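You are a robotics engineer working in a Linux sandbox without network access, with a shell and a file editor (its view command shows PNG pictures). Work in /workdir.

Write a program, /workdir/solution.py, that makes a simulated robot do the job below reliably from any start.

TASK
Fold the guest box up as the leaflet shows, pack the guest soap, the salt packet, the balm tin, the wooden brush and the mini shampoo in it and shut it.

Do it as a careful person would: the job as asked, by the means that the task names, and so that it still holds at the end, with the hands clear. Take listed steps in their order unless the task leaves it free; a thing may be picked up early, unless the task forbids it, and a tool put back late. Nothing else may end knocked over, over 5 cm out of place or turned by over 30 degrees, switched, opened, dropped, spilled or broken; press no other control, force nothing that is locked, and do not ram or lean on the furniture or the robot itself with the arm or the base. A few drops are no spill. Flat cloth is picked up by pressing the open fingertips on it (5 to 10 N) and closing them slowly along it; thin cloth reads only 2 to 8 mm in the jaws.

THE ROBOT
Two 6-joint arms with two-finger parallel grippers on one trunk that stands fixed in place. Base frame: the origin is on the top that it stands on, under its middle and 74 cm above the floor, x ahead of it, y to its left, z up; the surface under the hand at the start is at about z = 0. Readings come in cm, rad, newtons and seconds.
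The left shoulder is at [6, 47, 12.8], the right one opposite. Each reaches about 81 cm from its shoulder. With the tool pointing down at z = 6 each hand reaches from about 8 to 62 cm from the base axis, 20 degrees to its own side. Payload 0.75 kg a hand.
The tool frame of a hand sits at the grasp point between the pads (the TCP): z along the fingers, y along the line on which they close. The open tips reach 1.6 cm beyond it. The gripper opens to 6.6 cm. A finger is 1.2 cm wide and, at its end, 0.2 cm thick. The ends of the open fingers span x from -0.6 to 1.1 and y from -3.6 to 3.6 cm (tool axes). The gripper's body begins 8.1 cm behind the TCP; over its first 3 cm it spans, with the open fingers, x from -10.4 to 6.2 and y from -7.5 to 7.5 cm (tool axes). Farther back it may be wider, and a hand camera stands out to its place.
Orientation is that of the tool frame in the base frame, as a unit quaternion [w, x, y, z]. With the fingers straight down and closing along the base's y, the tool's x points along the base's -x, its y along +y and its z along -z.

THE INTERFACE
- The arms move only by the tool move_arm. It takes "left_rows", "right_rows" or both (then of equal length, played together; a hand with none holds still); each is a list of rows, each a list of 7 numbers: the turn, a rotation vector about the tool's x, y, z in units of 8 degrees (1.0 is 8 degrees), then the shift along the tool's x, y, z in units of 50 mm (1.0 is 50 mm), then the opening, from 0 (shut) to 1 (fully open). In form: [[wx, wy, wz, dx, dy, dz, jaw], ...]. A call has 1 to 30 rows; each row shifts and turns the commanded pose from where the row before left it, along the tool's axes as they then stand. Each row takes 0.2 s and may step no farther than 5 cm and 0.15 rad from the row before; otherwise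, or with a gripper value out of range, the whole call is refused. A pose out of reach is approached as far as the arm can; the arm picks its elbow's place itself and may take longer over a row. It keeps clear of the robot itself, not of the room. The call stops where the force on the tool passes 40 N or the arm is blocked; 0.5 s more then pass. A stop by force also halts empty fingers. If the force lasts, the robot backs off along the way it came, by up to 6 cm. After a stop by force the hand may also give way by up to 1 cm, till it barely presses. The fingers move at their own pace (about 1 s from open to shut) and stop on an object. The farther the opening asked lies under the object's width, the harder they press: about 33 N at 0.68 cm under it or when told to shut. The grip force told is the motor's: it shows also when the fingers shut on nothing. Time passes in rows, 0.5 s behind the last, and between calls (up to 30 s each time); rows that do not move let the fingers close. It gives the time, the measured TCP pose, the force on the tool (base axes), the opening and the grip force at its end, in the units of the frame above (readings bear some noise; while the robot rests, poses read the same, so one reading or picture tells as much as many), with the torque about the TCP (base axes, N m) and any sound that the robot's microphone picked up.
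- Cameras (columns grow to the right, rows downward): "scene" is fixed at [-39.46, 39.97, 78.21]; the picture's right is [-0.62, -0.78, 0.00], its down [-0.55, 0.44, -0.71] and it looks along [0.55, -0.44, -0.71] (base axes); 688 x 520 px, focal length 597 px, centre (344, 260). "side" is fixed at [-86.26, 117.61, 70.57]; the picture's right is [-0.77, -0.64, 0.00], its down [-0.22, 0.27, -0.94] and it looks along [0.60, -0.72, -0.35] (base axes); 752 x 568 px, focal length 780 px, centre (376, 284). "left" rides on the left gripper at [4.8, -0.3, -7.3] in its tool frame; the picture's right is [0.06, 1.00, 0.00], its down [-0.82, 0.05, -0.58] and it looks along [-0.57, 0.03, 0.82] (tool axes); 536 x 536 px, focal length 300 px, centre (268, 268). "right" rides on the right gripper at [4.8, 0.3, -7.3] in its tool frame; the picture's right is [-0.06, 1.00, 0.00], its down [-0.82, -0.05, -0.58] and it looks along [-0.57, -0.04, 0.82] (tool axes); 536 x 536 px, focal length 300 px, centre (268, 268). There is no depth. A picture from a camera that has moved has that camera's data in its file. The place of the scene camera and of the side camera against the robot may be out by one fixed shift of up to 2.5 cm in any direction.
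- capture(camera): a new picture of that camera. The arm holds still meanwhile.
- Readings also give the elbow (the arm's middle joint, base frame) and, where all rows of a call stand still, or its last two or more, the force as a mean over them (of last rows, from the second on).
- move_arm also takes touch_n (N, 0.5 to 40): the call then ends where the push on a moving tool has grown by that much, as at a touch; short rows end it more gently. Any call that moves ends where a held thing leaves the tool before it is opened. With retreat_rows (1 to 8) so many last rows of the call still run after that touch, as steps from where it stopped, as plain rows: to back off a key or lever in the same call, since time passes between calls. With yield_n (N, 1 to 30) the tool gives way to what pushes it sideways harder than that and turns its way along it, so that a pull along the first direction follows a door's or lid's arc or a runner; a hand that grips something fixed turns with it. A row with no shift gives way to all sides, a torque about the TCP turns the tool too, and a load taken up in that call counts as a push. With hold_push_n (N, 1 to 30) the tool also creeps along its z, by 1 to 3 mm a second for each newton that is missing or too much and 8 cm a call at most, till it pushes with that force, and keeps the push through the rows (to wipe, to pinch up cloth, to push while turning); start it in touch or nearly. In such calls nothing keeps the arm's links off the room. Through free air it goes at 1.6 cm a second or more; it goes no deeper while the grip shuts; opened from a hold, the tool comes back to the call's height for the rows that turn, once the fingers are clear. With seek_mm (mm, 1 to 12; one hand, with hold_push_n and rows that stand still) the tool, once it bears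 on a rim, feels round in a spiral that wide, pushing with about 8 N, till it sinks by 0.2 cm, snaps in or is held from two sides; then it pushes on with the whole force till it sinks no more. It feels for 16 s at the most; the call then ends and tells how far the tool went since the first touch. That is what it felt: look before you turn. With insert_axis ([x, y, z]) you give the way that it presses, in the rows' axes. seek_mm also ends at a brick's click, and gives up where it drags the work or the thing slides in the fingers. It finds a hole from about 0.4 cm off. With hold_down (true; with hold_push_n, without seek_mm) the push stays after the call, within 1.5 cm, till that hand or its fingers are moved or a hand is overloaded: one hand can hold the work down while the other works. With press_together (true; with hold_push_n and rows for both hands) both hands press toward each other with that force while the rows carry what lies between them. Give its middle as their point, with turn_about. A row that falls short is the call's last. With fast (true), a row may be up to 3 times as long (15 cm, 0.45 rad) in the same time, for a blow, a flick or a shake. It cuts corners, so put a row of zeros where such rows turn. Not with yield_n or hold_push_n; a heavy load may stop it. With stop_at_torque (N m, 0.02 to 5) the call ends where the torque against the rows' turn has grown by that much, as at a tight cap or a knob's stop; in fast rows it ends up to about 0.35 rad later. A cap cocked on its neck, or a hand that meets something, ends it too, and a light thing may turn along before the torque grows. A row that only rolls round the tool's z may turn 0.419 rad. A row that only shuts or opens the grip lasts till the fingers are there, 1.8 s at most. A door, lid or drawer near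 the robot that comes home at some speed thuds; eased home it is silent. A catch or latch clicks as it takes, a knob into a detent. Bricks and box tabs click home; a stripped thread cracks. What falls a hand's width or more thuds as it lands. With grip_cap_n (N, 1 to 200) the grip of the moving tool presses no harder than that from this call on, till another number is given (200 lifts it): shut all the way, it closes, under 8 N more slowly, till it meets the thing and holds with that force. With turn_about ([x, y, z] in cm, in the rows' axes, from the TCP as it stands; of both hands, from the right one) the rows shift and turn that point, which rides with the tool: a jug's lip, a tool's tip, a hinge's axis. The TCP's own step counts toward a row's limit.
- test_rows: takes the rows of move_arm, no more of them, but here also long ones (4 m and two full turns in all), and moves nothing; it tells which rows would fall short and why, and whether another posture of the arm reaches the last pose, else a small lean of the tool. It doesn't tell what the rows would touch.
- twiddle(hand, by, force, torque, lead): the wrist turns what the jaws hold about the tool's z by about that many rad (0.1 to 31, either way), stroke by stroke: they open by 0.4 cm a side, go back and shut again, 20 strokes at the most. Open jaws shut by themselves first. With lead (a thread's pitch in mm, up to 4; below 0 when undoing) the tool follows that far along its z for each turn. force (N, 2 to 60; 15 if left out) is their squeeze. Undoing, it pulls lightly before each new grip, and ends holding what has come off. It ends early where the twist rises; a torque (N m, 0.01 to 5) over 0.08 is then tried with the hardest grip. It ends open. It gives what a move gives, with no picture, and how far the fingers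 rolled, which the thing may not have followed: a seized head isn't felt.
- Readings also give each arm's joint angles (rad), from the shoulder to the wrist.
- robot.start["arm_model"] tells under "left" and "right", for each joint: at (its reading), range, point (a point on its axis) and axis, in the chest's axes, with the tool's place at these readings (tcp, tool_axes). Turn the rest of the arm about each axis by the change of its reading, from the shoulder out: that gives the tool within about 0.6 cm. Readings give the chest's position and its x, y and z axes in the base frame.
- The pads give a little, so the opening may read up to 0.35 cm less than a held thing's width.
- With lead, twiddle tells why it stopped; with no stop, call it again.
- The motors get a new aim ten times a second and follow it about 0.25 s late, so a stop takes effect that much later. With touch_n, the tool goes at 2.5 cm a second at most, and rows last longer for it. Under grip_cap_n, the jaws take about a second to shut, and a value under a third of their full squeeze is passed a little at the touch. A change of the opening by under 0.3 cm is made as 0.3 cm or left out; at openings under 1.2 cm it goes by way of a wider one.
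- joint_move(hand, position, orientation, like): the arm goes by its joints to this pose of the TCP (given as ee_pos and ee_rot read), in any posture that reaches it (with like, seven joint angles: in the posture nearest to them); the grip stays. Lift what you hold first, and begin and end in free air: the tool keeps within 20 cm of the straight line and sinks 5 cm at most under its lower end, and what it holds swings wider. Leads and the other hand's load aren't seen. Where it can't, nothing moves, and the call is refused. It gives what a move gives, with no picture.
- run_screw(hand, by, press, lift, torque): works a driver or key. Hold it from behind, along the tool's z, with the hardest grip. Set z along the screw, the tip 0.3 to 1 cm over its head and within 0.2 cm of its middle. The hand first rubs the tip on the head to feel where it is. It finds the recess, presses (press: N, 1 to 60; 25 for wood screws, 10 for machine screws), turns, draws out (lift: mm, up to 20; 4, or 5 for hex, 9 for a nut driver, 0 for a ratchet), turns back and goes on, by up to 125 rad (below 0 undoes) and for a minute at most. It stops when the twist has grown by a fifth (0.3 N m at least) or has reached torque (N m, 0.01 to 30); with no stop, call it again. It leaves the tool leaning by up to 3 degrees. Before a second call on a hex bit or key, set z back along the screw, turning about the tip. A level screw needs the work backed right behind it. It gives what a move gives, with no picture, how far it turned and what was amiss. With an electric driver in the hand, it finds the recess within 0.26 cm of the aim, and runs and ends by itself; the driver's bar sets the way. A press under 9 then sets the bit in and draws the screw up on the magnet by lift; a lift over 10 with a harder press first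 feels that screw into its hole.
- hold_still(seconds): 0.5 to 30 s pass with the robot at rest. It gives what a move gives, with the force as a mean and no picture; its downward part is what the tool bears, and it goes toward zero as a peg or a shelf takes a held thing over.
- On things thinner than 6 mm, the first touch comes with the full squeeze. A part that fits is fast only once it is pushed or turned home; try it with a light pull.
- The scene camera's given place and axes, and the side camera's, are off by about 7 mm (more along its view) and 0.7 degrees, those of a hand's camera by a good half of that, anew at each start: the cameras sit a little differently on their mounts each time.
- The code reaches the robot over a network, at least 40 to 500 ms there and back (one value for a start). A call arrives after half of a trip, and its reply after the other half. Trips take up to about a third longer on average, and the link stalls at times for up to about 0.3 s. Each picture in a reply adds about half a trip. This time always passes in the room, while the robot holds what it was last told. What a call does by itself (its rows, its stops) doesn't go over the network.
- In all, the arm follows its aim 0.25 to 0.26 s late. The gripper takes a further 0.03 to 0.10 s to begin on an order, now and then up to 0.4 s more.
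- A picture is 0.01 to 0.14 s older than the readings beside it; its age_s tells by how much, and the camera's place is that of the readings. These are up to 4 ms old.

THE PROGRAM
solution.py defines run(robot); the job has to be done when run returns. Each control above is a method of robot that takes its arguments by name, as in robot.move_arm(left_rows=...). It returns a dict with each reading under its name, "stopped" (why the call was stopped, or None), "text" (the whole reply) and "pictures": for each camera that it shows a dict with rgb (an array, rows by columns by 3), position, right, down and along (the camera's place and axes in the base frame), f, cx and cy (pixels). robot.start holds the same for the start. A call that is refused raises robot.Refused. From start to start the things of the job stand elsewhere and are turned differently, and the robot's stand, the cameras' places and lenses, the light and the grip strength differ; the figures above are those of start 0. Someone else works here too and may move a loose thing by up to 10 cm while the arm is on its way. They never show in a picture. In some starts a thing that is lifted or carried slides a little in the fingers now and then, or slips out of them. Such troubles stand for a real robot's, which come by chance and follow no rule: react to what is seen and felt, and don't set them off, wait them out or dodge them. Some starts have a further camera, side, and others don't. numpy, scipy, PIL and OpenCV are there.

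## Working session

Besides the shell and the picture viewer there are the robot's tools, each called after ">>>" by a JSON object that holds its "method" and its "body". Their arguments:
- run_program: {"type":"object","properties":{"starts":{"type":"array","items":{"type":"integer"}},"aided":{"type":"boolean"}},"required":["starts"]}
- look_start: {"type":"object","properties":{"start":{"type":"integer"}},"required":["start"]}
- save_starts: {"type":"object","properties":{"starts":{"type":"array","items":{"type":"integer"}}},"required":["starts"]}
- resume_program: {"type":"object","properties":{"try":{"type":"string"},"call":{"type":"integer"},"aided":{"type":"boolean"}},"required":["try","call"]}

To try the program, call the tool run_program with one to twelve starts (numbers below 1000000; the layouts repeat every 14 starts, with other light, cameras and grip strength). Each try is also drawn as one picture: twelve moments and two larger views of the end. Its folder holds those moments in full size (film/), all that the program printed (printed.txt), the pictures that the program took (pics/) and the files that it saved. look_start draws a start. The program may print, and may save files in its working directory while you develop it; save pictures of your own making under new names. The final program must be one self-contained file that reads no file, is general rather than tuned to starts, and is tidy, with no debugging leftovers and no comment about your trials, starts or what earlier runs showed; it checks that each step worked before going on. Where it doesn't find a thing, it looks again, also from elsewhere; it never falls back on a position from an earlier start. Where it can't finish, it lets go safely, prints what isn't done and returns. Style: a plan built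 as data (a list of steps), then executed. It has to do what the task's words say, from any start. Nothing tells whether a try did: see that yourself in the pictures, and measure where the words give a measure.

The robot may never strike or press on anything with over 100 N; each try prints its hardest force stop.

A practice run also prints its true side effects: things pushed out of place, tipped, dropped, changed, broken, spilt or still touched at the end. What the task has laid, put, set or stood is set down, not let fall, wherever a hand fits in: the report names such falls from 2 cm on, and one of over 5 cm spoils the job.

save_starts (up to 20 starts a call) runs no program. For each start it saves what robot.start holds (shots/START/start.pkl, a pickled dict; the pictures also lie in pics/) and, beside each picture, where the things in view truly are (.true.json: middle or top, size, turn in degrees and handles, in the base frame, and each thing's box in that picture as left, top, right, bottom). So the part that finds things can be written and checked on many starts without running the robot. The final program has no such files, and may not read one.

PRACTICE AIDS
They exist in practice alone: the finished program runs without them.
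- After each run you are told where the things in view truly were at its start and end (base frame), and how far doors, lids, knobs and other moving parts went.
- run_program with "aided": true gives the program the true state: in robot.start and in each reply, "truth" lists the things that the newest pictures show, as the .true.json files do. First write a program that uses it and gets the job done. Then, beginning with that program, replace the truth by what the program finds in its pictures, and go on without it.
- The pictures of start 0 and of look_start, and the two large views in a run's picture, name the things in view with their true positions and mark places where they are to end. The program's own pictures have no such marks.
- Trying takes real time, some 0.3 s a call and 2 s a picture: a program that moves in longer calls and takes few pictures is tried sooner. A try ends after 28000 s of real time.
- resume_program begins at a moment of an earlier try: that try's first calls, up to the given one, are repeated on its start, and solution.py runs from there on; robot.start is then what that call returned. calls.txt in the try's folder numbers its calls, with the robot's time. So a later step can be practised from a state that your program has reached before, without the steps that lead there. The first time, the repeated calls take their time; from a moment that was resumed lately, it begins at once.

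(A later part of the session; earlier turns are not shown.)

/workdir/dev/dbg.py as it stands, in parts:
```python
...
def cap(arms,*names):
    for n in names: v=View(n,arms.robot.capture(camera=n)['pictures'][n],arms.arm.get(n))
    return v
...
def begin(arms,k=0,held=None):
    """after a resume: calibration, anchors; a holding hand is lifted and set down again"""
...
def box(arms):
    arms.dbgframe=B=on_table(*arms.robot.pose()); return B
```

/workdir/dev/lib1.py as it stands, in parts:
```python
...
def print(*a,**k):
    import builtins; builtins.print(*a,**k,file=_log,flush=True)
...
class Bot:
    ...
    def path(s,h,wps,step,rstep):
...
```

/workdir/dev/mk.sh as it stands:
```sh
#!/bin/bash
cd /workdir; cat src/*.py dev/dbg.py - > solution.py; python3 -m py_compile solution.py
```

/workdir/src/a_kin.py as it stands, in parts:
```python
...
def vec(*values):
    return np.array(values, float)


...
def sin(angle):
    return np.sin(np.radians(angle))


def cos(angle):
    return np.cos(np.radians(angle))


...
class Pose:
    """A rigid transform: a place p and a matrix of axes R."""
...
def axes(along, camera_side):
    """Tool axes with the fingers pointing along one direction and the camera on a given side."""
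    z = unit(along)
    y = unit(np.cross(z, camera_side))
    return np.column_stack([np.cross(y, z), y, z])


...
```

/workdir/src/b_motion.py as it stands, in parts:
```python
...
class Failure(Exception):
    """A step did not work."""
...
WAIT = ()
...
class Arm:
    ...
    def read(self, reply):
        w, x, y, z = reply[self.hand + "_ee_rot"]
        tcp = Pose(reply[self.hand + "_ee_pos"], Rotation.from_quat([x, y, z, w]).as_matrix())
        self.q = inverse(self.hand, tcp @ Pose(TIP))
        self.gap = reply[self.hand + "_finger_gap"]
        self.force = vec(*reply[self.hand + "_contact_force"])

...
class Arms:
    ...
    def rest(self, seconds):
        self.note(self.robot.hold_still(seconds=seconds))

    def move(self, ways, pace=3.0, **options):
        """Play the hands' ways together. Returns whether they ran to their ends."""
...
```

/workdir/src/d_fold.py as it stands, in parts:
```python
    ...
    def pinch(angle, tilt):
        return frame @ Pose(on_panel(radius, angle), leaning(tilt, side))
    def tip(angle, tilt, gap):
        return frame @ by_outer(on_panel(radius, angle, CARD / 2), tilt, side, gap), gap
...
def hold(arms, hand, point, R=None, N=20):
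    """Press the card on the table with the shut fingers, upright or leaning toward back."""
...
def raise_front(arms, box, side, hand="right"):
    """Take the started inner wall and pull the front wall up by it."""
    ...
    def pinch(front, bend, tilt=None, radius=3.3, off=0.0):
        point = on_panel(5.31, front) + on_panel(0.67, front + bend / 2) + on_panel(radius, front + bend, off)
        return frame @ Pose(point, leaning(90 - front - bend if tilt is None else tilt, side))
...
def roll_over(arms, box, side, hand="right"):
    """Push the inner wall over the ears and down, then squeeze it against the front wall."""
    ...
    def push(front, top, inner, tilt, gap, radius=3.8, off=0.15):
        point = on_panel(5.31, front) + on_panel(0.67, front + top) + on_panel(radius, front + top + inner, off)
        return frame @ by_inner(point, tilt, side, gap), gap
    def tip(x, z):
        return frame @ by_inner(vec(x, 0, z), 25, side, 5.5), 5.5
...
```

```bash
cd /workdir && cat src/d_fold.py dev/dbg.py
```

```text
# ---------------------------------------------------------------- folding

def crease(box, x, y, outward):
    """A frame on a crease of the flat blank: x points out over the panel, z up."""
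    return box @ Pose((x, y, CARD / 2), turn(Z, outward))


def leaning(tilt, side):
    """Tool axes in a crease's frame: closing across the crease, leaning outward by tilt."""
    return axes((-sin(tilt), 0, -cos(tilt)), Y * side)


def on_panel(radius, angle, off=0.0):
    """A point in a crease's frame, on a panel folded to this angle; off is toward its outer face."""
    return vec(radius * cos(angle) + off * sin(angle), 0, radius * sin(angle) - off * cos(angle))


def by_inner(point, tilt, side, gap):
    return Pose(point + vec(cos(tilt), 0, -sin(tilt)) * gap / 2, leaning(tilt, side))


def by_outer(point, tilt, side, gap):
    return by_inner(point, tilt, side, -gap)


def prise(arms, frame, width, side, hand="right", N=23, capn=12, P=5):
    """Start a flat panel's fold: one fingertip pins the card, the other lifts the panel by its edge."""
    arm = arms[hand]
    gap = width + 0.7
    def at(reach, tilt, z=-0.2):
        return frame @ by_outer(vec(width + reach, 0, z), tilt, side, gap)
    arms.move({hand: [gap] + arm.swing(at(0.7, 7, 9)) + [at(0.7, 7, 1), at(0.7, 7, -0.3), WAIT]})
    arms.move({hand: [at(0.4, 7, -0.3), at(0.1, 7, -0.3), at(-0.2, 7, -0.3), at(-0.2, 2.4, -0.4), WAIT]})
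    gap, held = arm.gap, frame.inverse() @ arm.pose
    pin = held.p - X * gap / 2 + Z * 0.12
    inner = arm.pose.R.T @ frame.R @ (-X * gap / 2)
    push = frame.R @ vec(-P, 0, -N)
    arms.move({hand: [frame @ by_inner(pin, 2.4, side, gap), Load(push, inner / 2), width - 0.8, WAIT]}, grip_cap_n=capn)
    gap = arm.gap
    pin[0] = (frame.inverse() @ arm.pose).p[0] - gap / 2
    way = [frame @ by_inner(pin - Z * 0.2 * sin(tilt), tilt, side, gap + tilt / 46 * 0.7) for tilt in range(-2, -47, -4)]
    arms.move({hand: [(way[0], Load(push, inner))] + way[1:]})
    lifted = arm.gap > width - 0.65
    arms.move({hand: [WAIT] * 10})
    clear = way[5]
    arms.move({hand: [(way[-1].shifted(Z * 0.5), FULL_GAP, UNLOAD), way[-2].shifted(Z * 0.8), clear.shifted(Z * 1.3), clear.shifted(Z * 3)]},
              grip_cap_n=200)
    return lifted


def fold_over(arms, frame, width, side, hand="right", upto=140, flat=False):
    """Take a started panel and turn it well over its crease, so that it springs back about upright."""
    radius = width - 1.9
    def pinch(angle, tilt):
        return frame @ Pose(on_panel(radius, angle), leaning(tilt, side))
    def tip(angle, tilt, gap):
        return frame @ by_outer(on_panel(radius, angle, CARD / 2), tilt, side, gap), gap
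    fork = frame @ Pose(on_panel(radius + 0.3, 28, 0.45), leaning(25, side))
    arms.move({hand: [(fork.shifted(Z * 2.2), 3.6), WAIT, WAIT, fork]}, pace=1.0)
    arms.move({hand: [1.6, WAIT, (pinch(40, 25), 0.0), pinch(53, 25), pinch(65, 25), WAIT]})
    if arms[hand].gap < 0.1:
        raise Failure("the fingers missed the panel")
    arms.move({hand: [pinch(angle, 90 - angle) for angle in range(70, upto + 1, 5)]})
    if not flat:
        arms.move({hand: [pinch(angle, 90 - angle) for angle in range(upto - 5, 79, -5)]
                   + [3.0, WAIT, WAIT, pinch(80, 10).shifted(Z * 5)]})
        return
    arms.move({hand: [tip(143, -46, 0.7), tip(146, -41, 1.3), tip(148, -35, 1.7), tip(150, -29, 2.1),
                      tip(151, -23, 2.5), tip(152, -17, 2.9), tip(153, -11, 3.3), tip(155, -5, 3.7), tip(158, 1, 3.7)]})
    arms.move({hand: [tip(163, 7, 3.7), tip(168, 10, 3.7), tip(173, 10, 3.7), tip(178, 10, 3.7), Load(-15 * Z)]})
    arms.move({hand: [UNLOAD] + [tip(angle, 10, 3.7) for angle in range(170, 119, -10)]})
    away = frame @ Pose(vec(-1.2, 0, 4), leaning(0, side))
    arms.move({hand: [(away, FULL_GAP), WAIT, away.shifted(Z * 4)]}, pace=1.0)


def hold(arms, hand, point, R=None, N=20):
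    """Press the card on the table with the shut fingers, upright or leaning toward back."""
    arm = arms[hand]
    R = axes(-Z, SHOULDER[hand] - point) if R is None else R
    touch = Pose(point + Z * (0.23 + 0.5 * abs(R[2, 0]) + 0.2 * abs(R[2, 1])), R)
    arms.move({hand: [0.0] + arm.swing(touch.shifted(Z * 9)) + [touch.shifted(Z), touch.shifted(-0.35 * Z), WAIT, WAIT]})
    arms.move({hand: [touch.shifted(Z * (arm.pose.p - touch.p)), Load(-N / 2 * Z), Load(-N * Z)]})


def unhold(arms, *hands):
    arms.move({hand: [Load(-4 * Z), UNLOAD, arms[hand].goal.shifted(Z * 9)] for hand in hands})


def slide(arms, hands, start, end, N=11):
    """Slide the blank under the pressing hands."""
    count = int(np.ceil(max(np.hypot(*(end - start)[:2]) + abs(end[2] - start[2]) * 0.55, 3)))
    ways = {}
    for hand in hands:
        first = arms[hand].goal
        spot = on_table(*start).inverse() @ first.p
        points = [on_table(*(start + (end - start) * s)) @ spot for s in np.linspace(0, 1, count + 1)]
        ways[hand] = [(Pose(b, first.R), Load(N * (0.35 * (b - a) / (np.linalg.norm(b - a) + 0.02) - Z))) for a, b in zip(points, points[1:])]
        ways[hand].append(Load(-N * Z))
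    arms.move(ways)


def roll_ear(arms, box, sx, sy, upto=150, dwell=10, hand="right"):
    """Pinch an ear and turn it inward about its upright crease."""
    pinch = Pose((sx * 9.64, sy * 12.7, 3.5), axes(-Z, Y * sy))
    def at(angle):
        return box @ hinged(vec(sx * 9.64, sy * 8.83, 0), Z, sx * sy * angle) @ pinch
    out = box.R @ X * sx
    first = Pose(at(0).p, at(8).R)
    arms.move({hand: [4.0] + arms[hand].swing(first.shifted(out + 6 * Z)) + [first.shifted(out)]})
    arms.move({hand: [2.0, WAIT, (first.shifted(0.6 * out), 1.3), first.shifted(0.3 * out), (first, 0.0), WAIT, WAIT]})
    if arms[hand].gap < 0.1:
        raise Failure("the fingers missed the ear")
    arms.move({hand: [at(a) for a in range(12, upto + 1, 6)]})
    arms.rest(dwell)
    arms.move({hand: [at(a) for a in range(upto - 6, 83, -6)] + [2.0, WAIT, WAIT, at(84).shifted(Z * 6)]})


def squeeze_ear(arms, box, sx, sy, hand="right"):
    """Push a turned ear on round with one finger, then squeeze it flat against the side."""
    R = box.R @ turn(Z, 8 * sx * sy) @ axes(-Z, Y * sy)
    def at(inner, outer, v, z=3.2):
        p = vec(sx * (9.64 + (inner + outer) / 2), sy * (8.83 + v), z)
        return Pose(box @ p, R), outer - inner
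    arms.move({hand: [6.5] + arms[hand].swing(at(-3, 3.5, 3.2, 9)[0]) + [at(-3, 3.5, 3.2)]})
    arms.move({hand: [at(-3, 3.5, 1.5), at(-3, 3.5, 0)]}, pace=1.0)
    arms.move({hand: [at(-3, 2.5, -0.6), at(-3, 1.5, -1.2), at(-2.8, 0.7, -1.8), at(-2.4, 0.4, -2.4), at(-1.8, 0.3, -2.9)]}, pace=1.0)
    arms.move({hand: [at(-1.1, 0.3, -3.1), at(0, 0, -3.2), WAIT, WAIT]}, pace=1.0)
    arms.move({hand: [at(-1.2, 0.4, -3.1), at(-2.3, 0.5, -2.5), at(-3, 0.7, -1.5), at(-3, 1.5, -0.5), at(-3, 2.5, 0.7), at(-3, 3.5, 2), at(-3, 3.5, 2.2, 9)]}, pace=1.5)


def raise_front(arms, box, side, hand="right"):
    """Take the started inner wall and pull the front wall up by it."""
    frame = crease(box, 0, -9.15, -90)
    def pinch(front, bend, tilt=None, radius=3.3, off=0.0):
        point = on_panel(5.31, front) + on_panel(0.67, front + bend / 2) + on_panel(radius, front + bend, off)
        return frame @ Pose(point, leaning(90 - front - bend if tilt is None else tilt, side))
    fork = pinch(0, 24, 30, 3.6, 0.45)
    arms.move({hand: [(fork.shifted(Z * 2.2), 3.6), WAIT, WAIT, fork]}, pace=1.0)
    arms.move({hand: [1.6, WAIT, (pinch(0, 40, 30), 0.0), pinch(3, 48, 30), pinch(5, 55), WAIT]})
    if arms[hand].gap < 0.1:
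        raise Failure("the fingers missed the panel")
    arms.move({hand: [pinch(5, bend) for bend in range(60, 116, 5)]})
    arms.rest(4)
    arms.move({hand: [pinch(front, 120 - front) for front in range(10, 56, 5)]})
    arms.rest(2)
    arms.move({hand: [pinch(50, 65), pinch(45, 65), pinch(40, 65), pinch(35, 65), 3.0, WAIT, WAIT, pinch(35, 65, radius=7)]})


def roll_over(arms, box, side, hand="right"):
    """Push the inner wall over the ears and down, then squeeze it against the front wall."""
    frame = crease(box, 0, -9.15, -90)
    def push(front, top, inner, tilt, gap, radius=3.8, off=0.15):
        point = on_panel(5.31, front) + on_panel(0.67, front + top) + on_panel(radius, front + top + inner, off)
        return frame @ by_inner(point, tilt, side, gap), gap
    def tip(x, z):
        return frame @ by_inner(vec(x, 0, z), 25, side, 5.5), 5.5
    arms.move({hand: [5.5, tip(7, 11), tip(7, 7)]})
    def share(s):
        return push(35 + 45 * s, 30 + 20 * s, 35 + 20 * s, 25, 5.5, 4.0)
    arms.move({hand: [share(s) for s in np.linspace(0.0, 0.4, 5)]})
    arms.move({hand: [share(s) for s in np.linspace(0.5, 0.7, 3)]})
    arms.move({hand: [share(s) for s in np.linspace(0.8, 1, 3)]})
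    arms.move({hand: [push(82, 55, 60, 25, 4.9), push(84, 60, 65, 25, 4.5)]})
    arms.move({hand: [push(86, 65, 70, 20, 3.9, 3.7)]})
    arms.move({hand: [push(88, 70, 75, 15, 3.2, 3.5), push(90, 75, 78, 10, 2.6, 3.4)]})
    arms.move({hand: [push(90, 80, 82, 5, 2.0, 3.4), push(90, 85, 86, 0, 1.5, 3.4)]})
    arms.move({hand: [push(90, 90, 90, 0, 0.97, 3.4), 0.0, WAIT, WAIT]})
    arms.move({hand: [2.0, WAIT, WAIT]})
    arms.move({hand: [5.0, WAIT, WAIT]})
    arms.move({hand: [arms[hand].goal.shifted(Z * 8)]})


def tow(arms, start, end, hand="right", y=3.0):
    """Slide the box along by its raised right side."""
    grip = crease(Pose(), 9.64, y, 0) @ Pose(on_panel(3.3, 86), leaning(4, -1))
    first = on_table(*start) @ grip
    back = Pose((0, 0, -6))
    arms.move({hand: [4.0] + arms[hand].swing(first @ back) + [first, 0.0, WAIT, WAIT, WAIT]})
    way = [on_table(*place) @ grip for place in np.linspace(start, end, 8)]
    arms.move({hand: way + [WAIT, 4.0, WAIT, WAIT, way[-1] @ back]}, pace=1.5)
import pickle, builtins, os, traceback, time
from PIL import Image
np.set_printoptions(precision=2,suppress=True,linewidth=220)
_log=open('log.txt','w')
def log(*a): builtins.print(*a,file=_log,flush=True)
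LOC={'back wall':(0,9.15),'front wall':(0,-9.15),'right side':(9.64,0),'left side':(-9.64,0)}
class Spy:
    """Wraps the robot: counts calls, keeps the truth, saves pictures."""
    def __init__(s,robot):
        s.r=robot; s.start=robot.start; s.Refused=robot.Refused; s.n=0; s.T={}; s.note(robot.start); s.rec=[]
    def note(s,r):
        s.seen=[t['name'] for t in r.get('truth') or []]
        for t in r.get('truth') or []: s.T[t['name']]=t
    def pose(s):
        t=s.T['guest box']; a=[(0,0)]; b=[t['centre'][:2]]
        for n in s.seen:
            if n[10:] in LOC: a.append(LOC[n[10:]]); b.append(s.T[n]['pivot'][:2])
        if len(a)<3: return vec(*b[0],t['yaw'])
        if 'guest box' not in s.seen: a,b=a[1:],b[1:]
        a=np.array(a)@[1,1j]; b=np.array(b)@[1,1j]; th=np.angle(((b-b.mean())*np.conj(a-a.mean())).sum()); c=b.mean()-a.mean()*np.exp(1j*th)
        return vec(c.real,c.imag,np.degrees(th))
    def state(s):
        if not s.T: return ''
        t=s.T['guest box']
        return (f"| {t['centre'][0]} {t['centre'][1]} {t['yaw']:.0f} "+(f"tilt {t['tilt']} " if t['tilt'] else '') if 'guest box' in s.seen else '')+' '.join(''.join(w[0] for w in n.split()[2:]).upper()+f"={s.T[n]['now']:.0f}" for n in sorted(s.seen) if 'now' in s.T[n] and abs(s.T[n]["now"])>0.7)
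    def __getattr__(s,name):
        def call(**kw):
            r=getattr(s.r,name)(**kw); s.n+=1; s.note(r)
            if name=='capture':
                c=kw['camera']; Image.fromarray(r['pictures'][c]['rgb']).save(f'c{s.n:03d}_{c}.png'); log(f'#{s.n} cap',c,s.state())
            else:
                extra=[l for l in r['text'].split('\n') if not l.startswith(('time','left_','right_','chest','left joints','right joints','stops so far'))]
                if extra: log('   !!',[e[:170] for e in extra])
            return r
        return call
_move=Arms.move
def _logged(s,ways,*a,**k):
    ok=_move(s,ways,*a,**k)
    F=getattr(s,'dbgframe',Pose()).inverse()
    for i,h in enumerate(ways if not getattr(s,'quiet',0) or not ok else []):
        A=s[h]
        f=lambda v,n:' '.join(f'{x:.{n}f}' for x in v)
        log(f"#{s.robot.n} {s.reply['time']:.0f}s {h[0]} at",f(F@A.pose.p,getattr(s,'dig',1)),'err',f(F.R@(A.pose.p-A.goal.p),1),'F',f(F.R@A.force,0),*(['M',f(F.R@vec(*s.reply[h+'_moment']),2)] if getattr(s,'dbgM',0) else []),'gap',A.gap,round(s.reply[h+'_grasp_force']),s.robot.state() if i==0 else '')
    for h in ways: A=s[h]; s.robot.rec.append((h,A.q,A.wanted,A.sent,A.force,vec(*s.reply[h+'_moment'])))
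    if not ok and getattr(s,'strict',True) and 'touch_n' not in k: raise Failure('stopped')
    return ok
Arms.move=_logged
PARK=vec(0.9,-0.55,1.55,0,1.9,0)
def park(arms,*hands):
    arms.move({h:arms[h].swing(arms[h].model.pose(PARK*[1 if h=='right' else -1,1,1,1,1,1])) for h in hands})
def cap(arms,*names):
    for n in names: v=View(n,arms.robot.capture(camera=n)['pictures'][n],arms.arm.get(n))
    return v
VIEWS={'right':[((14,-22,24),(0,0),100),((18,-14,23),(0,4),-20),((12,-5,25),(0,12),-150),((20,-25,24),(2,-2),-90),((16,0,24),(2,14),150)],
       'left':[((14,16,25),(0,22),-100),((20,8,24),(0,18),20),((13,0,25),(0,10),150),((17,-8,23),(0,2),80),((15,-6,24),(0,6),-140)]}
def calibrate(arms):
    place=arms.robot.pose(); S=[]
    park(arms,*HANDS)
    for h in ('right','left'):
        for cam,tg,roll in VIEWS[h]:
            cam=vec(*cam); top=turn(Z,roll)@unit((SHOULDER[h]-cam)*[1,1,0])
            pose=looking(h,cam,on_table(*place)@vec(*tg,0),top)
            if not arms[h].reaches(pose): log('skip',h,cam,arms[h].model.joints(pose)); continue
            arms.move({h:arms[h].swing(pose)+[WAIT]})
            v=cap(arms,h); m=match_blank(v,on_table(*place).inverse()@v.camera)
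            if m: S.append((v,0,m)); log(len(m[1]))
        park(arms,h)
    t=time.time(); places,models,rms=fit_calibration(S,[place],{h:arms[h].model for h in HANDS})
    log('cal',time.time()-t,rms,places,place)
    G=on_table(*place)@on_table(*places[0]).inverse()
    for h in HANDS:
        b=G@models[h].base; v=models[h].values.copy(); v[9:12]=to_rotvec(b.R); v[6:9]=b@SHOULDER[h]-SHOULDER[h]
        arms[h].model=Calibration(h,v); log(h,v.round(4).tolist())
def run(robot):
    arms=Arms(Spy(robot))
    try: experiment(arms,arms.robot)
    except Failure as e: log('FAIL',e)
    except Exception: log(traceback.format_exc())
    pickle.dump(arms.robot.rec,open('rec.pkl','wb'))
CAL={0:([0.0163,0.0072,-0.0109,-0.0265,0.0502,0.0252,0.864,0.3892,-0.0905,-0.0028,-0.0034,-0.0107,-0.2892,-0.1414,0.6692,0.0012,0.0042,0.0009],[-0.0192,-0.0052,0.0067,0.0898,-0.0068,0.0429,-0.2493,-0.2735,-0.0438,0.0035,0.0002,-0.015,-0.2419,0.1323,-0.1284,-0.0044,-0.0047,0.0008]),
 7:([-0.0258,0.0102,-0.0157,0.0982,0.0388,0.0124,0.1788,-0.5487,-0.2161,0.0031,-0.0016,-0.0034,0.5872,0.2759,-0.8003,0.0011,0.0023,-0.0013],[0.0101,-0.002,0.0116,-0.0347,0.0234,-0.0309,0.6287,0.1089,0.0235,0.0006,-0.0025,0.0007,-0.9168,-0.1632,0.4547,-0.007,-0.0015,0.0])}
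def usecal(arms,k):
    for h,v in zip(HANDS,CAL[k]): arms[h].model=Calibration(h,np.array(v))
def jmove(arms,h,pose):
    A=arms[h]; q=A.model.joints(pose); t=forward(h,q)@Pose(-TIP); x,y,z,w=Rotation.from_matrix(t.R).as_quat()
    arms.reply=arms.robot.joint_move(hand=h,position=[float(v) for v in t.p],orientation=[float(v) for v in (w,x,y,z)])
    for a in arms.arm.values(): a.read(arms.reply)
    A.sent=A.wanted=q; A.lead=np.zeros(6)
    log(f"#{arms.robot.n} t={arms.reply['time']} jmove",h,np.degrees(A.q-q).round(2))
def by_finger(p,R,side,gap=FULL_GAP):
    """pose with the finger lying toward `side` at p"""
    return Pose(p-R[:,1]*np.sign(R[:,1]@side)*gap/2,R)


def begin(arms,k=0,held=None):
    """after a resume: calibration, anchors; a holding hand is lifted and set down again"""
    usecal(arms,k)
    for h in HANDS:
        A=arms[h]
        if A.pose.p[2]<1:
            A.wanted=A.sent=A.model.joints(A.pose.shifted(Z*3)); arms.anchor(h)
            if held: hold(arms,h,A.goal.p*[1,1,0],A.goal.R,held)
        else: arms.anchor(h)
    cap(arms,'scene')
def box(arms):
    arms.dbgframe=B=on_table(*arms.robot.pose()); return B
```

```bash
cd /workdir && cat src/c_vision.py; tail -60 solution.py
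```

```text
# ---------------------------------------------------------------- pictures

CARD = 0.3
OUTLINE = np.array([
    (0, -20.25), (3.6, -20.25), (3.7, -20.56), (6.9, -20.56), (7.0, -20.25), (9.08, -20.25), (9.37, -15.13),
    (9.37, -14.46), (9.9, -14.83), (13.73, -14.83), (14.76, -12.8), (14.76, -8.83), (14.95, -8.83),
    (14.95, 8.83), (14.76, 8.83), (14.76, 12.8), (13.73, 14.83), (9.9, 14.83), (9.2, 14.99), (10.42, 15.36),
    (11.81, 16.71), (12.86, 18.32), (13.68, 19.97), (13.68, 29.22), (9.24, 31.03), (9.24, 31.77),
    (8.68, 31.8), (7.53, 36.2), (0, 36.2)])


def outline_samples(spacing=0.5):
    """Points on the flat blank's rim and their outward normals."""
    points, normals = [], []
    for a, b in zip(OUTLINE, OUTLINE[1:]):
        length = np.linalg.norm(b - a)
        count = int(length / spacing) if length > 0.9 else 0
        for k in range(count):
            points.append([*(a + (b - a) * (k + 0.5) / count), CARD])
            normals.append([(b - a)[1] / length, (a - b)[0] / length, 0])
    mirror = vec(-1, 1, 1)
    return np.r_[points, points * mirror], np.r_[normals, normals * mirror]


RIM, RIM_NORMALS = outline_samples()


def sample(image, pixels):
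    return map_coordinates(image, [pixels[..., 1] - 0.5, pixels[..., 0] - 0.5], order=1, mode="nearest")


class View:
    """A picture, with its camera's pose as far as that is known."""

    def __init__(self, name, picture, arm=None):
        self.name, self.rgb = name, np.asarray(picture["rgb"])
        self.f, self.centre = picture["f"], vec(picture["cx"], picture["cy"])
        given = np.column_stack([picture["right"], picture["down"], picture["along"]])
        self.camera = Pose(picture["position"], Rotation.from_matrix(given).as_matrix())
        if arm is not None:
            self.q, self.gap = arm.q, arm.gap
            self.camera = arm.model.camera(arm.q)
        smooth = cv2.GaussianBlur(self.rgb, (0, 0), 0.7).astype(np.float32)
        red, blue = smooth[..., 0], smooth[..., 2]
        self.blueness = (blue - red) / (blue + red + 25)
        card = ((self.blueness > 0.22) & (blue > 55)).astype(np.uint8)
        self.card = cv2.morphologyEx(card, cv2.MORPH_CLOSE, np.ones((5, 5), np.uint8))
        self.ground = ((self.blueness < 0.08) & (smooth.max(2) > 95) & (self.card == 0)).astype(np.uint8)
        self.outside = (cv2.distanceTransform(self.ground, cv2.DIST_L2, 5)
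                        - cv2.distanceTransform(self.card, cv2.DIST_L2, 5))

    def pixels(self, points, camera=None):
        local = (camera or self.camera).inverse() @ points
        return local[..., :2] / np.maximum(local[..., 2:], 0.5) * self.f + self.centre

    def shows(self, pixels, margin=3):
        size = vec(*self.rgb.shape[1::-1])
        return np.all((pixels > margin) & (pixels < size - margin), axis=-1)

    def card_edges(self, pixels, normals, span):
        """Near each pixel, along its normal, the place where the card ends, and whether there is one."""
        steps = np.arange(-span, span + 0.1, 0.5)
        profile = sample(self.blueness, pixels[:, None] + normals[:, None] * steps[:, None])
        drop = profile[:, :-2] - profile[:, 2:]
        peak = drop.max(1)
        near = abs(np.arange(drop.shape[1]) - drop.argmax(1)[:, None]) < 4
        weight = np.clip(drop - peak[:, None] / 2, 0, None) * near
        edges = pixels + normals * (weight @ steps[1:-1] / (weight.sum(1) + 1e-9) + 0.8)[:, None]
        found = (self.shows(pixels, span) & (peak > 0.08) & (sample(self.blueness, edges - 3.5 * normals) > 0.22)
                 & (sample(self.ground.astype(np.float32), edges + 4 * normals) > 0.5))
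        return edges, found


def rim_seen_from(camera):
    """The rim's points at the height at which this camera (in the blank's frame) sees the card end."""
    points = RIM.copy()
    points[((camera.p - RIM) * RIM_NORMALS).sum(1) > 0, 2] = 0.18
    return points


def match_blank(view, camera):
    """Fit the camera's pose in the flat blank's frame. Gives it with the rim points and their edges."""
    def moved(x):
        return Pose(camera.p + x[:3], from_rotvec(x[3:] / 30) @ camera.R)

    x = np.zeros(6)
    for _ in range(3):
        points = RIM[view.shows(view.pixels(RIM, moved(x)), 8)]
        if len(points) < 30:
            return None
        x = least_squares(lambda x: np.r_[sample(view.outside, view.pixels(points, moved(x))), 1.5 * x],
                          x, loss="soft_l1", f_scale=3, max_nfev=30).x
    for span in (8, 4, 3):
        points = rim_seen_from(moved(x))
        pixels = view.pixels(points, moved(x))
        along = view.pixels(points + 0.05 * np.cross(RIM_NORMALS, Z), moved(x)) - pixels
        normals = np.c_[along[:, 1], -along[:, 0]] / (np.linalg.norm(along, axis=1)[:, None] + 1e-9)
        edges, found = view.card_edges(pixels, normals, span)
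        if found.sum() < 50:
            return None
        points, edges, normals = points[found], edges[found], normals[found]
        fit = least_squares(lambda x: np.r_[((view.pixels(points, moved(x)) - edges) * normals).sum(1), 0.25 * x],
                            x, loss="soft_l1", f_scale=0.7)
        x = fit.x
    good = abs(fit.fun[:-6]) < 1.0
    return moved(x), points[good], edges[good], normals[good]


FINGER_CORNERS = np.array([(0.5, -3.34, 0), (0.5, 3.34, 0)])


def fingertip_pixels(views):
    """Where the open fingers' near corners lie in a hand camera's pictures."""
    bright = np.max([view.rgb.max(2) for view in views], axis=0).astype(np.float32)
    bright = cv2.resize(cv2.GaussianBlur(bright, (0, 0), 0.6), None, fx=3, fy=3, interpolation=cv2.INTER_CUBIC)
    rows, columns = np.nonzero(cv2.morphologyEx((bright < 100).astype(np.uint8), cv2.MORPH_OPEN, np.ones((3, 3))))
    dark = (np.c_[columns, rows] + 0.5) / 3
    corners = []
    for side, expected in zip((1, -1), views[0].pixels(FINGER_CORNERS, MOUNT[views[0].name])):
        near = dark[np.linalg.norm(dark - expected, axis=1) < 85]
        if len(near) == 0:
            return None
        corners.append(near[np.argmax(near @ vec(0.55 * side, -0.83))] + vec(0.4 * side, -0.6))
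    return np.array(corners)


def fit_calibration(sightings, placements, models):
    """Fit the arms' errors and the blank's placements to sightings (view, placement's index, match)."""
    hands = [hand for hand in HANDS if any(view.name == hand for view, _, _ in sightings)]
    tips = {hand: fingertip_pixels([view for view, _, _ in sightings if view.name == hand]) for hand in hands}
    count = 3 * len(placements)

    def unpack(x):
        errors = x[count:].reshape(-1, 18) * ERROR_SPREAD
        return x[:count].reshape(-1, 3), {hand: Calibration(hand, e) for hand, e in zip(hands, errors)}

    def misfit(x):
        places, fitted = unpack(x)
        parts = [x[count:]]
        for view, index, (_, points, edges, normals) in sightings:
            camera = on_table(*places[index]).inverse() @ fitted[view.name].camera(view.q)
            parts.append(((view.pixels(points, camera) - edges) * normals).sum(1) / 2)
        for hand in hands:
            if tips[hand] is not None:
                view = next(view for view, _, _ in sightings if view.name == hand)
                parts.append((view.pixels(FINGER_CORNERS, fitted[hand].mount) - tips[hand]).ravel())
        return np.concatenate(parts)

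    start = np.concatenate([np.ravel(placements)] + [models[hand].values / ERROR_SPREAD for hand in hands])
    fit = least_squares(misfit, start, loss="soft_l1", f_scale=2, max_nfev=25)
    return (*unpack(fit.x), 2 * np.std(fit.fun))


def looking(hand, place, target, top):
    """The fingertip pose at which the hand's camera looks from a place at a target, with a given top side."""
    along = unit(np.asarray(target, float) - place)
    right = unit(np.cross(along, top))
    return Pose(place, np.column_stack([right, np.cross(along, right), along])) @ MOUNT[hand].inverse()


    G=on_table(*place)@on_table(*places[0]).inverse()
    for h in HANDS:
        b=G@models[h].base; v=models[h].values.copy(); v[9:12]=to_rotvec(b.R); v[6:9]=b@SHOULDER[h]-SHOULDER[h]
        arms[h].model=Calibration(h,v); log(h,v.round(4).tolist())
def run(robot):
    arms=Arms(Spy(robot))
    try: experiment(arms,arms.robot)
    except Failure as e: log('FAIL',e)
    except Exception: log(traceback.format_exc())
    pickle.dump(arms.robot.rec,open('rec.pkl','wb'))
CAL={0:([0.0163,0.0072,-0.0109,-0.0265,0.0502,0.0252,0.864,0.3892,-0.0905,-0.0028,-0.0034,-0.0107,-0.2892,-0.1414,0.6692,0.0012,0.0042,0.0009],[-0.0192,-0.0052,0.0067,0.0898,-0.0068,0.0429,-0.2493,-0.2735,-0.0438,0.0035,0.0002,-0.015,-0.2419,0.1323,-0.1284,-0.0044,-0.0047,0.0008]),
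 7:([-0.0258,0.0102,-0.0157,0.0982,0.0388,0.0124,0.1788,-0.5487,-0.2161,0.0031,-0.0016,-0.0034,0.5872,0.2759,-0.8003,0.0011,0.0023,-0.0013],[0.0101,-0.002,0.0116,-0.0347,0.0234,-0.0309,0.6287,0.1089,0.0235,0.0006,-0.0025,0.0007,-0.9168,-0.1632,0.4547,-0.007,-0.0015,0.0])}
def usecal(arms,k):
    for h,v in zip(HANDS,CAL[k]): arms[h].model=Calibration(h,np.array(v))
def jmove(arms,h,pose):
    A=arms[h]; q=A.model.joints(pose); t=forward(h,q)@Pose(-TIP); x,y,z,w=Rotation.from_matrix(t.R).as_quat()
    arms.reply=arms.robot.joint_move(hand=h,position=[float(v) for v in t.p],orientation=[float(v) for v in (w,x,y,z)])
    for a in arms.arm.values(): a.read(arms.reply)
    A.sent=A.wanted=q; A.lead=np.zeros(6)
    log(f"#{arms.robot.n} t={arms.reply['time']} jmove",h,np.degrees(A.q-q).round(2))
def by_finger(p,R,side,gap=FULL_GAP):
    """pose with the finger lying toward `side` at p"""
    return Pose(p-R[:,1]*np.sign(R[:,1]@side)*gap/2,R)


def begin(arms,k=0,held=None):
    """after a resume: calibration, anchors; a holding hand is lifted and set down again"""
    usecal(arms,k)
    for h in HANDS:
        A=arms[h]
        if A.pose.p[2]<1:
            A.wanted=A.sent=A.model.joints(A.pose.shifted(Z*3)); arms.anchor(h)
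            if held: hold(arms,h,A.goal.p*[1,1,0],A.goal.R,held)
        else: arms.anchor(h)
    cap(arms,'scene')
def box(arms):
    arms.dbgframe=B=on_table(*arms.robot.pose()); return B
def experiment(arms,spy):
    begin(arms,0); arms.quiet=1
    tow(arms,spy.pose(),vec(4,-20.5,6))
    cap(arms,'scene')
    hold(arms,'left',box(arms)@vec(4,34,0),axes(-Z,Y-X),20)
    for sx,sy in ((1,1),(-1,1),(-1,-1),(1,-1)):
        roll_ear(arms,box(arms),sx,sy,150 if sy<0 else 156,5)
        cap(arms,'scene')
    unhold(arms,'left')
    tow(arms,spy.pose(),vec(14.5,-17,13))
    cap(arms,'scene'); arms.quiet=0
    for k in range(3):
        arms.dbgframe=F=crease(box(arms),0,-14.46,-90)
        ok=prise(arms,F,5.79,-1)
        cap(arms,'scene')
        if spy.T['guest box inner wall']['now']+spy.T['guest box wall top']['now']>12: break
    lean = axes(-Z * cos(38) - Y * sin(38), Y)
    arms.move({'left':[Pose((15,12,11),axes(-Z,Y)),Pose((15,-8,11),lean)]})
    hold(arms, "left", box(arms) @ vec(-0.5, 4, 0), lean, 24)
    raise_front(arms,box(arms),-1)
    cap(arms,'scene')
    roll_over(arms,box(arms),-1)
    cap(arms,'scene','right')
```

View /workdir/start0/pics/000_scene.png

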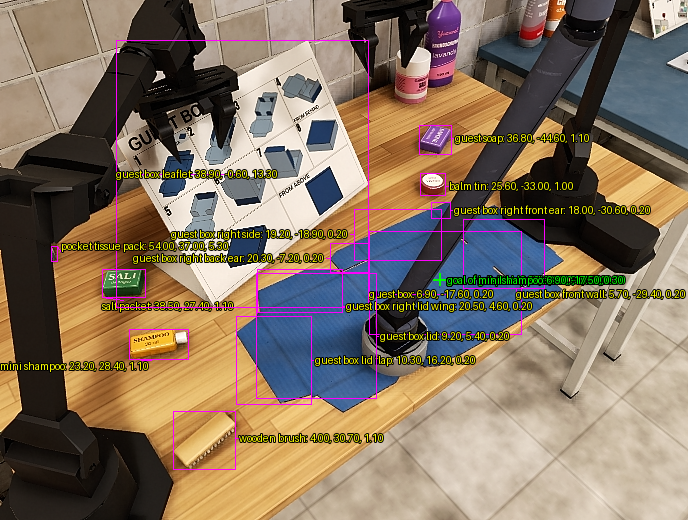

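```bash
cd /workdir && ls runs/052_start0 runs/052_start0/film | head -60; cut -c1-200 runs/052_start0/log.txt | tail -40; cat dev/mont.py; python3 -c "
import json
d=json.load(open('shots/0/pics/000_scene.true.json')) if __import__('os').path.exists('shots/0/pics/000_scene.true.json') else None
print(d)
" | cut -c1-3500; ls shots/0 shots/0/*
```

```text
runs/052_start0:
c003_scene.png
c006_scene.png
c015_scene.png
c022_scene.png
c029_scene.png
c035_scene.png
c039_scene.png
c046_scene.png
c053_scene.png
c064_scene.png
calls.txt
film
film.png
log.txt
pics
printed.txt
rec.pkl
solution.py

runs/052_start0/film:
00_186s.png
01_211s.png
02_238s.png
03_259s.png
04_285s.png
05_303s.png
06_334s.png
07_361s.png
08_384s.png
09_420s.png
10_463s.png
11_476s.png
#3 cap scene | 6.8 -22.2 -5 LBE=-16 LFE=-16 LS=89 RBE=-13 RS=88
#6 cap scene | 4.3 -20.5 6 LBE=-16 LS=89 RBE=-13 RFE=-13 RS=86
#15 cap scene | 4.6 -20.5 6 LBE=-16 LS=89 RBE=89 RS=89
#22 cap scene | 4.9 -20.5 7 LBE=89 LS=89 RBE=89 RS=89
#29 cap scene | 4.8 -20.5 6 FW=1 LFE=88 LS=90 RFE=-13
#35 cap scene | 5.0 -20.5 7 LFE=87 RFE=88 RS=89
#39 cap scene | 14.2 -17.2 13 RBE=89 RFE=88 RS=86
#40 403s r at 3.4 0.1 0.2 err 0.1 0.1 0.1 F 2 -5 27 gap 6.48 0 | 14.2 -17.2 13 LFE=87 RFE=88
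#41 405s r at 2.5 0.2 -0.1 err 0.2 0.2 0.2 F 4 -3 6 gap 6.44 0 | 14.1 -16.9 13 LFE=87 RFE=88
#42 412s r at 2.6 0.2 -0.1 err 0.1 0.1 0.0 F 4 -0 26 gap 6.06 10 | 14.2 -17.1 13 LFE=87 RFE=88
#43 415s r at 1.2 0.2 1.9 err -0.2 0.1 -0.2 F 3 1 16 gap 4.83 0 | 14.2 -17.1 13 IW=4 LFE=87 RFE=88 RS=86
#44 417s r at 1.2 0.2 1.9 err -0.2 0.1 -0.2 F 5 0 15 gap 4.83 0 | 14.2 -17.1 13 IW=4 LFE=87 RFE=88 RS=86
#45 420s r at 2.2 0.2 4.1 err -0.0 0.1 -0.1 F -0 -0 -2 gap 6.59 0 | 13.9 -16.7 14 IW=4 LFE=87 RFE=88 WT=1
#46 cap scene | 13.9 -16.7 14 IW=4 LFE=87 RFE=88 WT=1
#47 423s r at 3.4 0.0 0.2 err 0.1 0.0 0.1 F 2 -4 22 gap 6.59 0 | 13.9 -16.7 14 IW=4 LFE=87 RFE=88 WT=1
#48 424s r at 2.6 0.2 -0.1 err 0.2 0.2 0.2 F 9 -5 15 gap 6.59 0 | 13.7 -16.1 14 IW=4 LFE=87 RFE=88 WT=1
#49 432s r at 2.7 0.3 -0.1 err 0.1 0.1 0.0 F 7 2 33 gap 6.29 9 | 13.8 -16.3 14 IW=4 LFE=87 RFE=88 WT=1
#50 435s r at 1.5 0.3 2.1 err 0.1 0.1 -0.1 F 9 -0 17 gap 5.17 7 | 13.8 -16.2 14 IW=44 LFE=87 RFE=88 RS=86 WT=11
#51 437s r at 1.4 0.3 2.1 err -0.0 0.1 -0.1 F 8 -0 14 gap 5.17 6 | 13.7 -16.1 14 IW=44 LFE=87 RFE=88 RS=86 WT=11
#52 440s r at 2.3 0.3 4.1 err -0.0 0.1 -0.2 F -1 1 -2 gap 6.57 0 | 13.6 -15.7 14 IW=20 LFE=87 RFE=88 WT=1
#53 cap scene | 13.6 -15.7 14 IW=20 LFE=87 RFE=88 WT=1
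#54 443s l at -22.8 3.2 10.8 err -0.2 0.0 -0.1 F -4 -1 -1 gap 0.0 26 | 13.6 -15.7 14 IW=20 LBE=89 LFE=87 RBE=89 RFE=88 RS=86 WT=1
#55 446s l at -0.5 3.8 0.5 err -0.0 -0.2 0.3 F 1 1 6 gap 0.0 26 | 13.6 -15.9 14 IW=20 LBE=89 LS=89 RBE=89 RFE=88 RS=86 WT=1
#56 447s l at -0.6 3.9 0.5 err -0.1 -0.1 -0.0 F -2 -9 20 gap 0.0 26 | 13.6 -15.8 14 IW=20 LBE=89 LS=89 RBE=89 RFE=88 RS=86 WT=1
#57 450s r at 0.1 -18.8 1.5 err 0.1 -0.2 0.1 F 0 1 3 gap 3.57 0 | 13.6 -15.8 14 IW=20 LBE=89 LS=89 RBE=89 RFE=88 RS=86 WT=1
#58 453s r at 0.0 -16.9 4.0 err 0.0 -0.3 0.1 F -2 -4 -2 gap 0.17 32 | 13.6 -15.8 14 FW=5 IW=43 LBE=89 LS=89 RBE=89 RFE=88 RS=86 WT=11
#59 456s r at 0.1 -13.2 4.2 err 0.1 -0.1 0.2 F 1 -3 0 gap 0.17 33 | 13.6 -15.8 14 FW=7 IW=99 LBE=89 LFE=87 LS=89 RBE=89 RFE=88 WT=14
#61 463s r at 0.1 -10.6 8.2 err 0.1 -0.1 0.2 F 1 -4 -3 gap 0.17 33 | 13.6 -15.7 14 FW=54 IW=61 LBE=89 LFE=87 LS=89 RBE=89 RFE=88 WT=5
#63 468s r at -0.1 -12.6 11.0 err -0.1 -0.0 0.3 F -0 1 -2 gap 2.98 0 | 13.6 -15.7 14 FW=27 IW=56 LBE=89 LS=89 RBE=89 RFE=88 RS=86 WT=3
#64 cap scene | 13.6 -15.7 14 FW=27 IW=56 LBE=89 LS=89 RBE=89 RFE=88 RS=86 WT=3
#65 472s r at -0.0 -18.7 6.3 err -0.0 -0.1 0.3 F -0 1 2 gap 5.47 0 | 13.6 -15.7 14 FW=27 IW=56 LBE=89 LS=89 RBE=89 RFE=88 RS=86 WT=3
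#66 474s r at 0.1 -12.3 7.2 err 0.1 -0.2 0.3 F -1 -3 0 gap 5.47 0 | 13.6 -15.7 14 FW=47 IW=79 LBE=89 LFE=87 LS=89 RBE=89 RFE=88 WT=6
#67 475s r at 0.2 -10.0 6.4 err 0.2 -0.1 0.4 F -2 -4 4 gap 5.49 0 | 13.6 -15.7 14 FW=32 IW=94 LBE=89 LFE=87 LS=89 RBE=89 RFE=88 WT=8
   !! ['stopped in row 3 (right hand): the force on the tool passed its limit at 50 N (the readings are from after the stop); the commanded pose is now the measured one']
#68 476s r at 0.2 -9.1 5.7 err 0.0 0.0 0.0 F -1 -4 3 gap 5.49 1 | 13.6 -15.7 14 FW=35 IW=114 LBE=89 LFE=89 LS=91 RBE=89 RFE=93 WT=12
FAIL stopped
import sys,glob
from PIL import Image, ImageDraw
def mont(files,out,cols=3,scale=1.0):
    ims=[Image.open(f).convert('RGB') for f in files]
    ims=[im.resize((int(im.width*scale),int(im.height*scale)),Image.LANCZOS) for im in ims]
    w=max(i.width for i in ims);h=max(i.height for i in ims)
    cols=min(cols,len(ims))
    W=Image.new('RGB',(w*cols,h*((len(ims)+cols-1)//cols)))
    d=ImageDraw.Draw(W)
    for j,im in enumerate(ims):
        W.paste(im,(w*(j%cols),h*(j//cols)))
        d.rectangle([w*(j%cols),h*(j//cols),w*(j%cols)+130,h*(j//cols)+12],fill='black')
        d.text((w*(j%cols)+2,h*(j//cols)),files[j].split('/')[-1],fill='yellow')
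    W.save(out)
if __name__=='__main__':
    mont(sys.argv[4:],sys.argv[1],int(sys.argv[2]),float(sys.argv[3]))
{'time_s': 0.0, 'things': [{'name': 'guest box', 'centre': [6.9, -17.6, 0.2], 'size': [19.3, 18.3, 0.3], 'yaw': -6.0, 'tilt': 0, 'foot_top_z': [0.0, 0.3], 'box': [369, 231, 521, 334]}, {'name': 'guest soap', 'centre': [36.8, -44.6, 1.1], 'size': [7.5, 5.0, 2.2], 'yaw': 117.0, 'tilt': 0, 'foot_top_z': [0.0, 2.2], 'box': [419, 125, 451, 154]}, {'name': 'guest box inside', 'top': [6.9, -17.5, 0.3], 'size': [16.6, 14.6], 'yaw': -6.0}, {'name': 'salt packet', 'centre': [38.5, 27.4, 1.1], 'size': [6.0, 4.2, 2.2], 'yaw': -124.0, 'tilt': 0, 'foot_top_z': [0.0, 2.2], 'box': [102, 269, 145, 297]}, {'name': 'balm tin', 'centre': [25.6, -33.0, 1.0], 'size': [5.0, 5.0, 2.0], 'yaw': 54.0, 'tilt': 0, 'foot_top_z': [0.0, 2.0], 'box': [420, 173, 445, 195]}, {'name': 'wooden brush', 'centre': [4.0, 30.7, 1.1], 'size': [8.2, 3.0, 2.2], 'yaw': 99.0, 'tilt': 0, 'foot_top_z': [0.0, 2.2], 'box': [173, 411, 235, 469]}, {'name': 'mini shampoo', 'centre': [23.2, 28.4, 1.1], 'size': [8.6, 3.4, 2.1], 'yaw': -113.0, 'tilt': 0, 'foot_top_z': [0.0, 2.1], 'box': [129, 329, 188, 359]}, {'name': 'guest box leaflet', 'centre': [38.9, -0.6, 13.3], 'size': [42.0, 19.3, 26.5], 'yaw': -77.0, 'tilt': 0, 'foot_top_z': [0.0, 26.5], 'box': [116, 40, 368, 307]}, {'name': 'guest box right lid wing', 'centre': [20.5, 4.6, 0.2], 'handles': [[22.2, 5.7, 0.2]], 'moves': 'turns', 'axis': [-0.1, -0.99, 0.0], 'pivot': [18.4, 4.5, 0.2], 'now': 0.0, 'shut_open': [90.0, 0.0], 'box': [257, 269, 342, 312]}, {'name': 'guest box right side', 'centre': [19.2, -18.9, 0.2], 'moves': 'turns', 'axis': [-0.1, -0.99, 0.0], 'pivot': [16.5, -18.6, 0.2], 'now': 0.0, 'shut_open': [90.0, 0.0], 'box': [354, 209, 441, 260]}, {'name':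 'guest box right front ear', 'centre': [18.0, -30.6, 0.2], 'handles': [[17.3, -32.8, 0.2]], 'moves': 'turns', 'axis': [-0.99, 0.1, 0.0], 'pivot': [18.3, -27.6, 0.2], 'now': -0.0, 'shut_open': [90.0, 0.0], 'box': [431, 202, 450, 218]}, {'name': 'guest box right back ear', 'centre': [20.3, -7.2, 0.2], 'handles': [[20.1, -4.9, 0.2]], 'moves': 'turns', 'axis': [0.99, -0.1, 0.0], 'pivot': [20.1, -10.1, 0.2], 'now': 0.0, 'shut_open': [90.0, 0.0], 'box': [330, 243, 369, 272]}, {'name': 'guest box lid flap', 'centre': [10.3, 16.2, 0.2], 'handles': [[10.5, 17.7, 0.2]], 'moves': 'turns', 'axis': [0.99, -0.1, 0.0], 'pivot': [10.1, 14.0, 0.2], 'now': 0.0, 'shut_open': [90.0, 0.0], 'box': [236, 316, 311, 404]}, {'name': 'guest box lid', 'centre': [9.2, 5.4, 0.2], 'moves': 'turns', 'axis': [0.99, -0.1, 0.0], 'pivot': [8.4, -3.2, 0.2], 'now': 0.0, 'shut_open': [90.0, 0.0], 'box': [256, 273, 376, 398]}, {'name': 'pocket tissue pack', 'centre': [54.0, 37.0, 5.3], 'size': [5.5, 2.6, 10.5], 'yaw': -98.0, 'tilt': 0, 'foot_top_z': [0.0, 10.5], 'box': [51, 246, 57, 261]}, {'name': 'guest box front wall', 'centre': [5.7, -29.4, 0.2], 'moves': 'turns', 'axis': [-0.99, 0.1, 0.0], 'pivot': [6.0, -26.7, 0.2], 'now': -0.0, 'shut_open': [90.0, 0.0], 'box': [463, 219, 544, 288]}]}
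shots/0/start.pkl

shots/0:
pics
start.pkl

shots/0/pics:
000_left.json
000_left.png
000_left.true.json
000_right.json
000_right.png
000_right.true.json
000_scene.json
000_scene.png
000_scene.true.json
000_side.json
000_side.png
000_side.true.json
```

```bash
cd /workdir && python3 - <<'EOF'
import re
s=open('src/d_fold.py').read()
a=s.index('    arms.move({hand: [1.6, WAIT, (pinch(0, 40, 30), 0.0)')
b=s.index('def roll_over')
s=s[:a]+'''    arms.move({hand: [1.6, WAIT, (pinch(4, 34, 30), 0.0), pinch(14, 34, 30), pinch(28, 32), WAIT]})
    if arms[hand].gap < 0.1:
        raise Failure("the fingers missed the panel")
    arms.move({hand: [pinch(front, 32 - (front - 30) / 6) for front in range(30, 91, 5)]})
    arms.rest(4)
    arms.move({hand: [pinch(front, 22) for front in range(85, 54, -5)] + [3.0, WAIT, WAIT, pinch(55, 22, radius=7)]})


'''+s[b:]
a=s.index('    arms.move({hand: [5.5, tip(7, 11), tip(7, 7)]})')
b=s.index('    arms.move({hand: [push(82, 55, 60, 25, 4.9)')
s=s[:a]+'''    arms.move({hand: [5.5, tip(7.5, 12), tip(7.5, 7)]})
    def share(s):
        return push(min(55 + 80 * s, 90), 2 + 46 * s, 20 + 32 * s, 25, 5.5, 3.8)
    arms.move({hand: [share(s) for s in np.linspace(0.0, 0.4, 5)]})
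    arms.move({hand: [share(s) for s in np.linspace(0.5, 0.7, 3)]})
    arms.move({hand: [share(s) for s in np.linspace(0.8, 1, 3)]})
'''+s[b:]
s=s.replace('push(82, 55, 60, 25, 4.9), push(84, 60, 65, 25, 4.5)','push(90, 55, 60, 25, 4.9), push(90, 60, 65, 25, 4.5)').replace('push(86, 65','push(90, 65').replace('push(88, 70','push(90, 70')
open('src/d_fold.py','w').write(s)
EOF
dev/mk.sh <<'EOF'
def experiment(arms,spy):
    begin(arms,0)
    lean = axes(-Z * cos(38) - Y * sin(38), Y)
    arms.move({'left':[Pose((15,12,11),axes(-Z,Y)),Pose((15,-8,11),lean)]})
    hold(arms, "left", box(arms) @ vec(-0.5, 4, 0), lean, 24)
    raise_front(arms,box(arms),-1)
    cap(arms,'scene')
    roll_over(arms,box(arms),-1)
    cap(arms,'scene','right')
EOF
```

```text
(no output)
```

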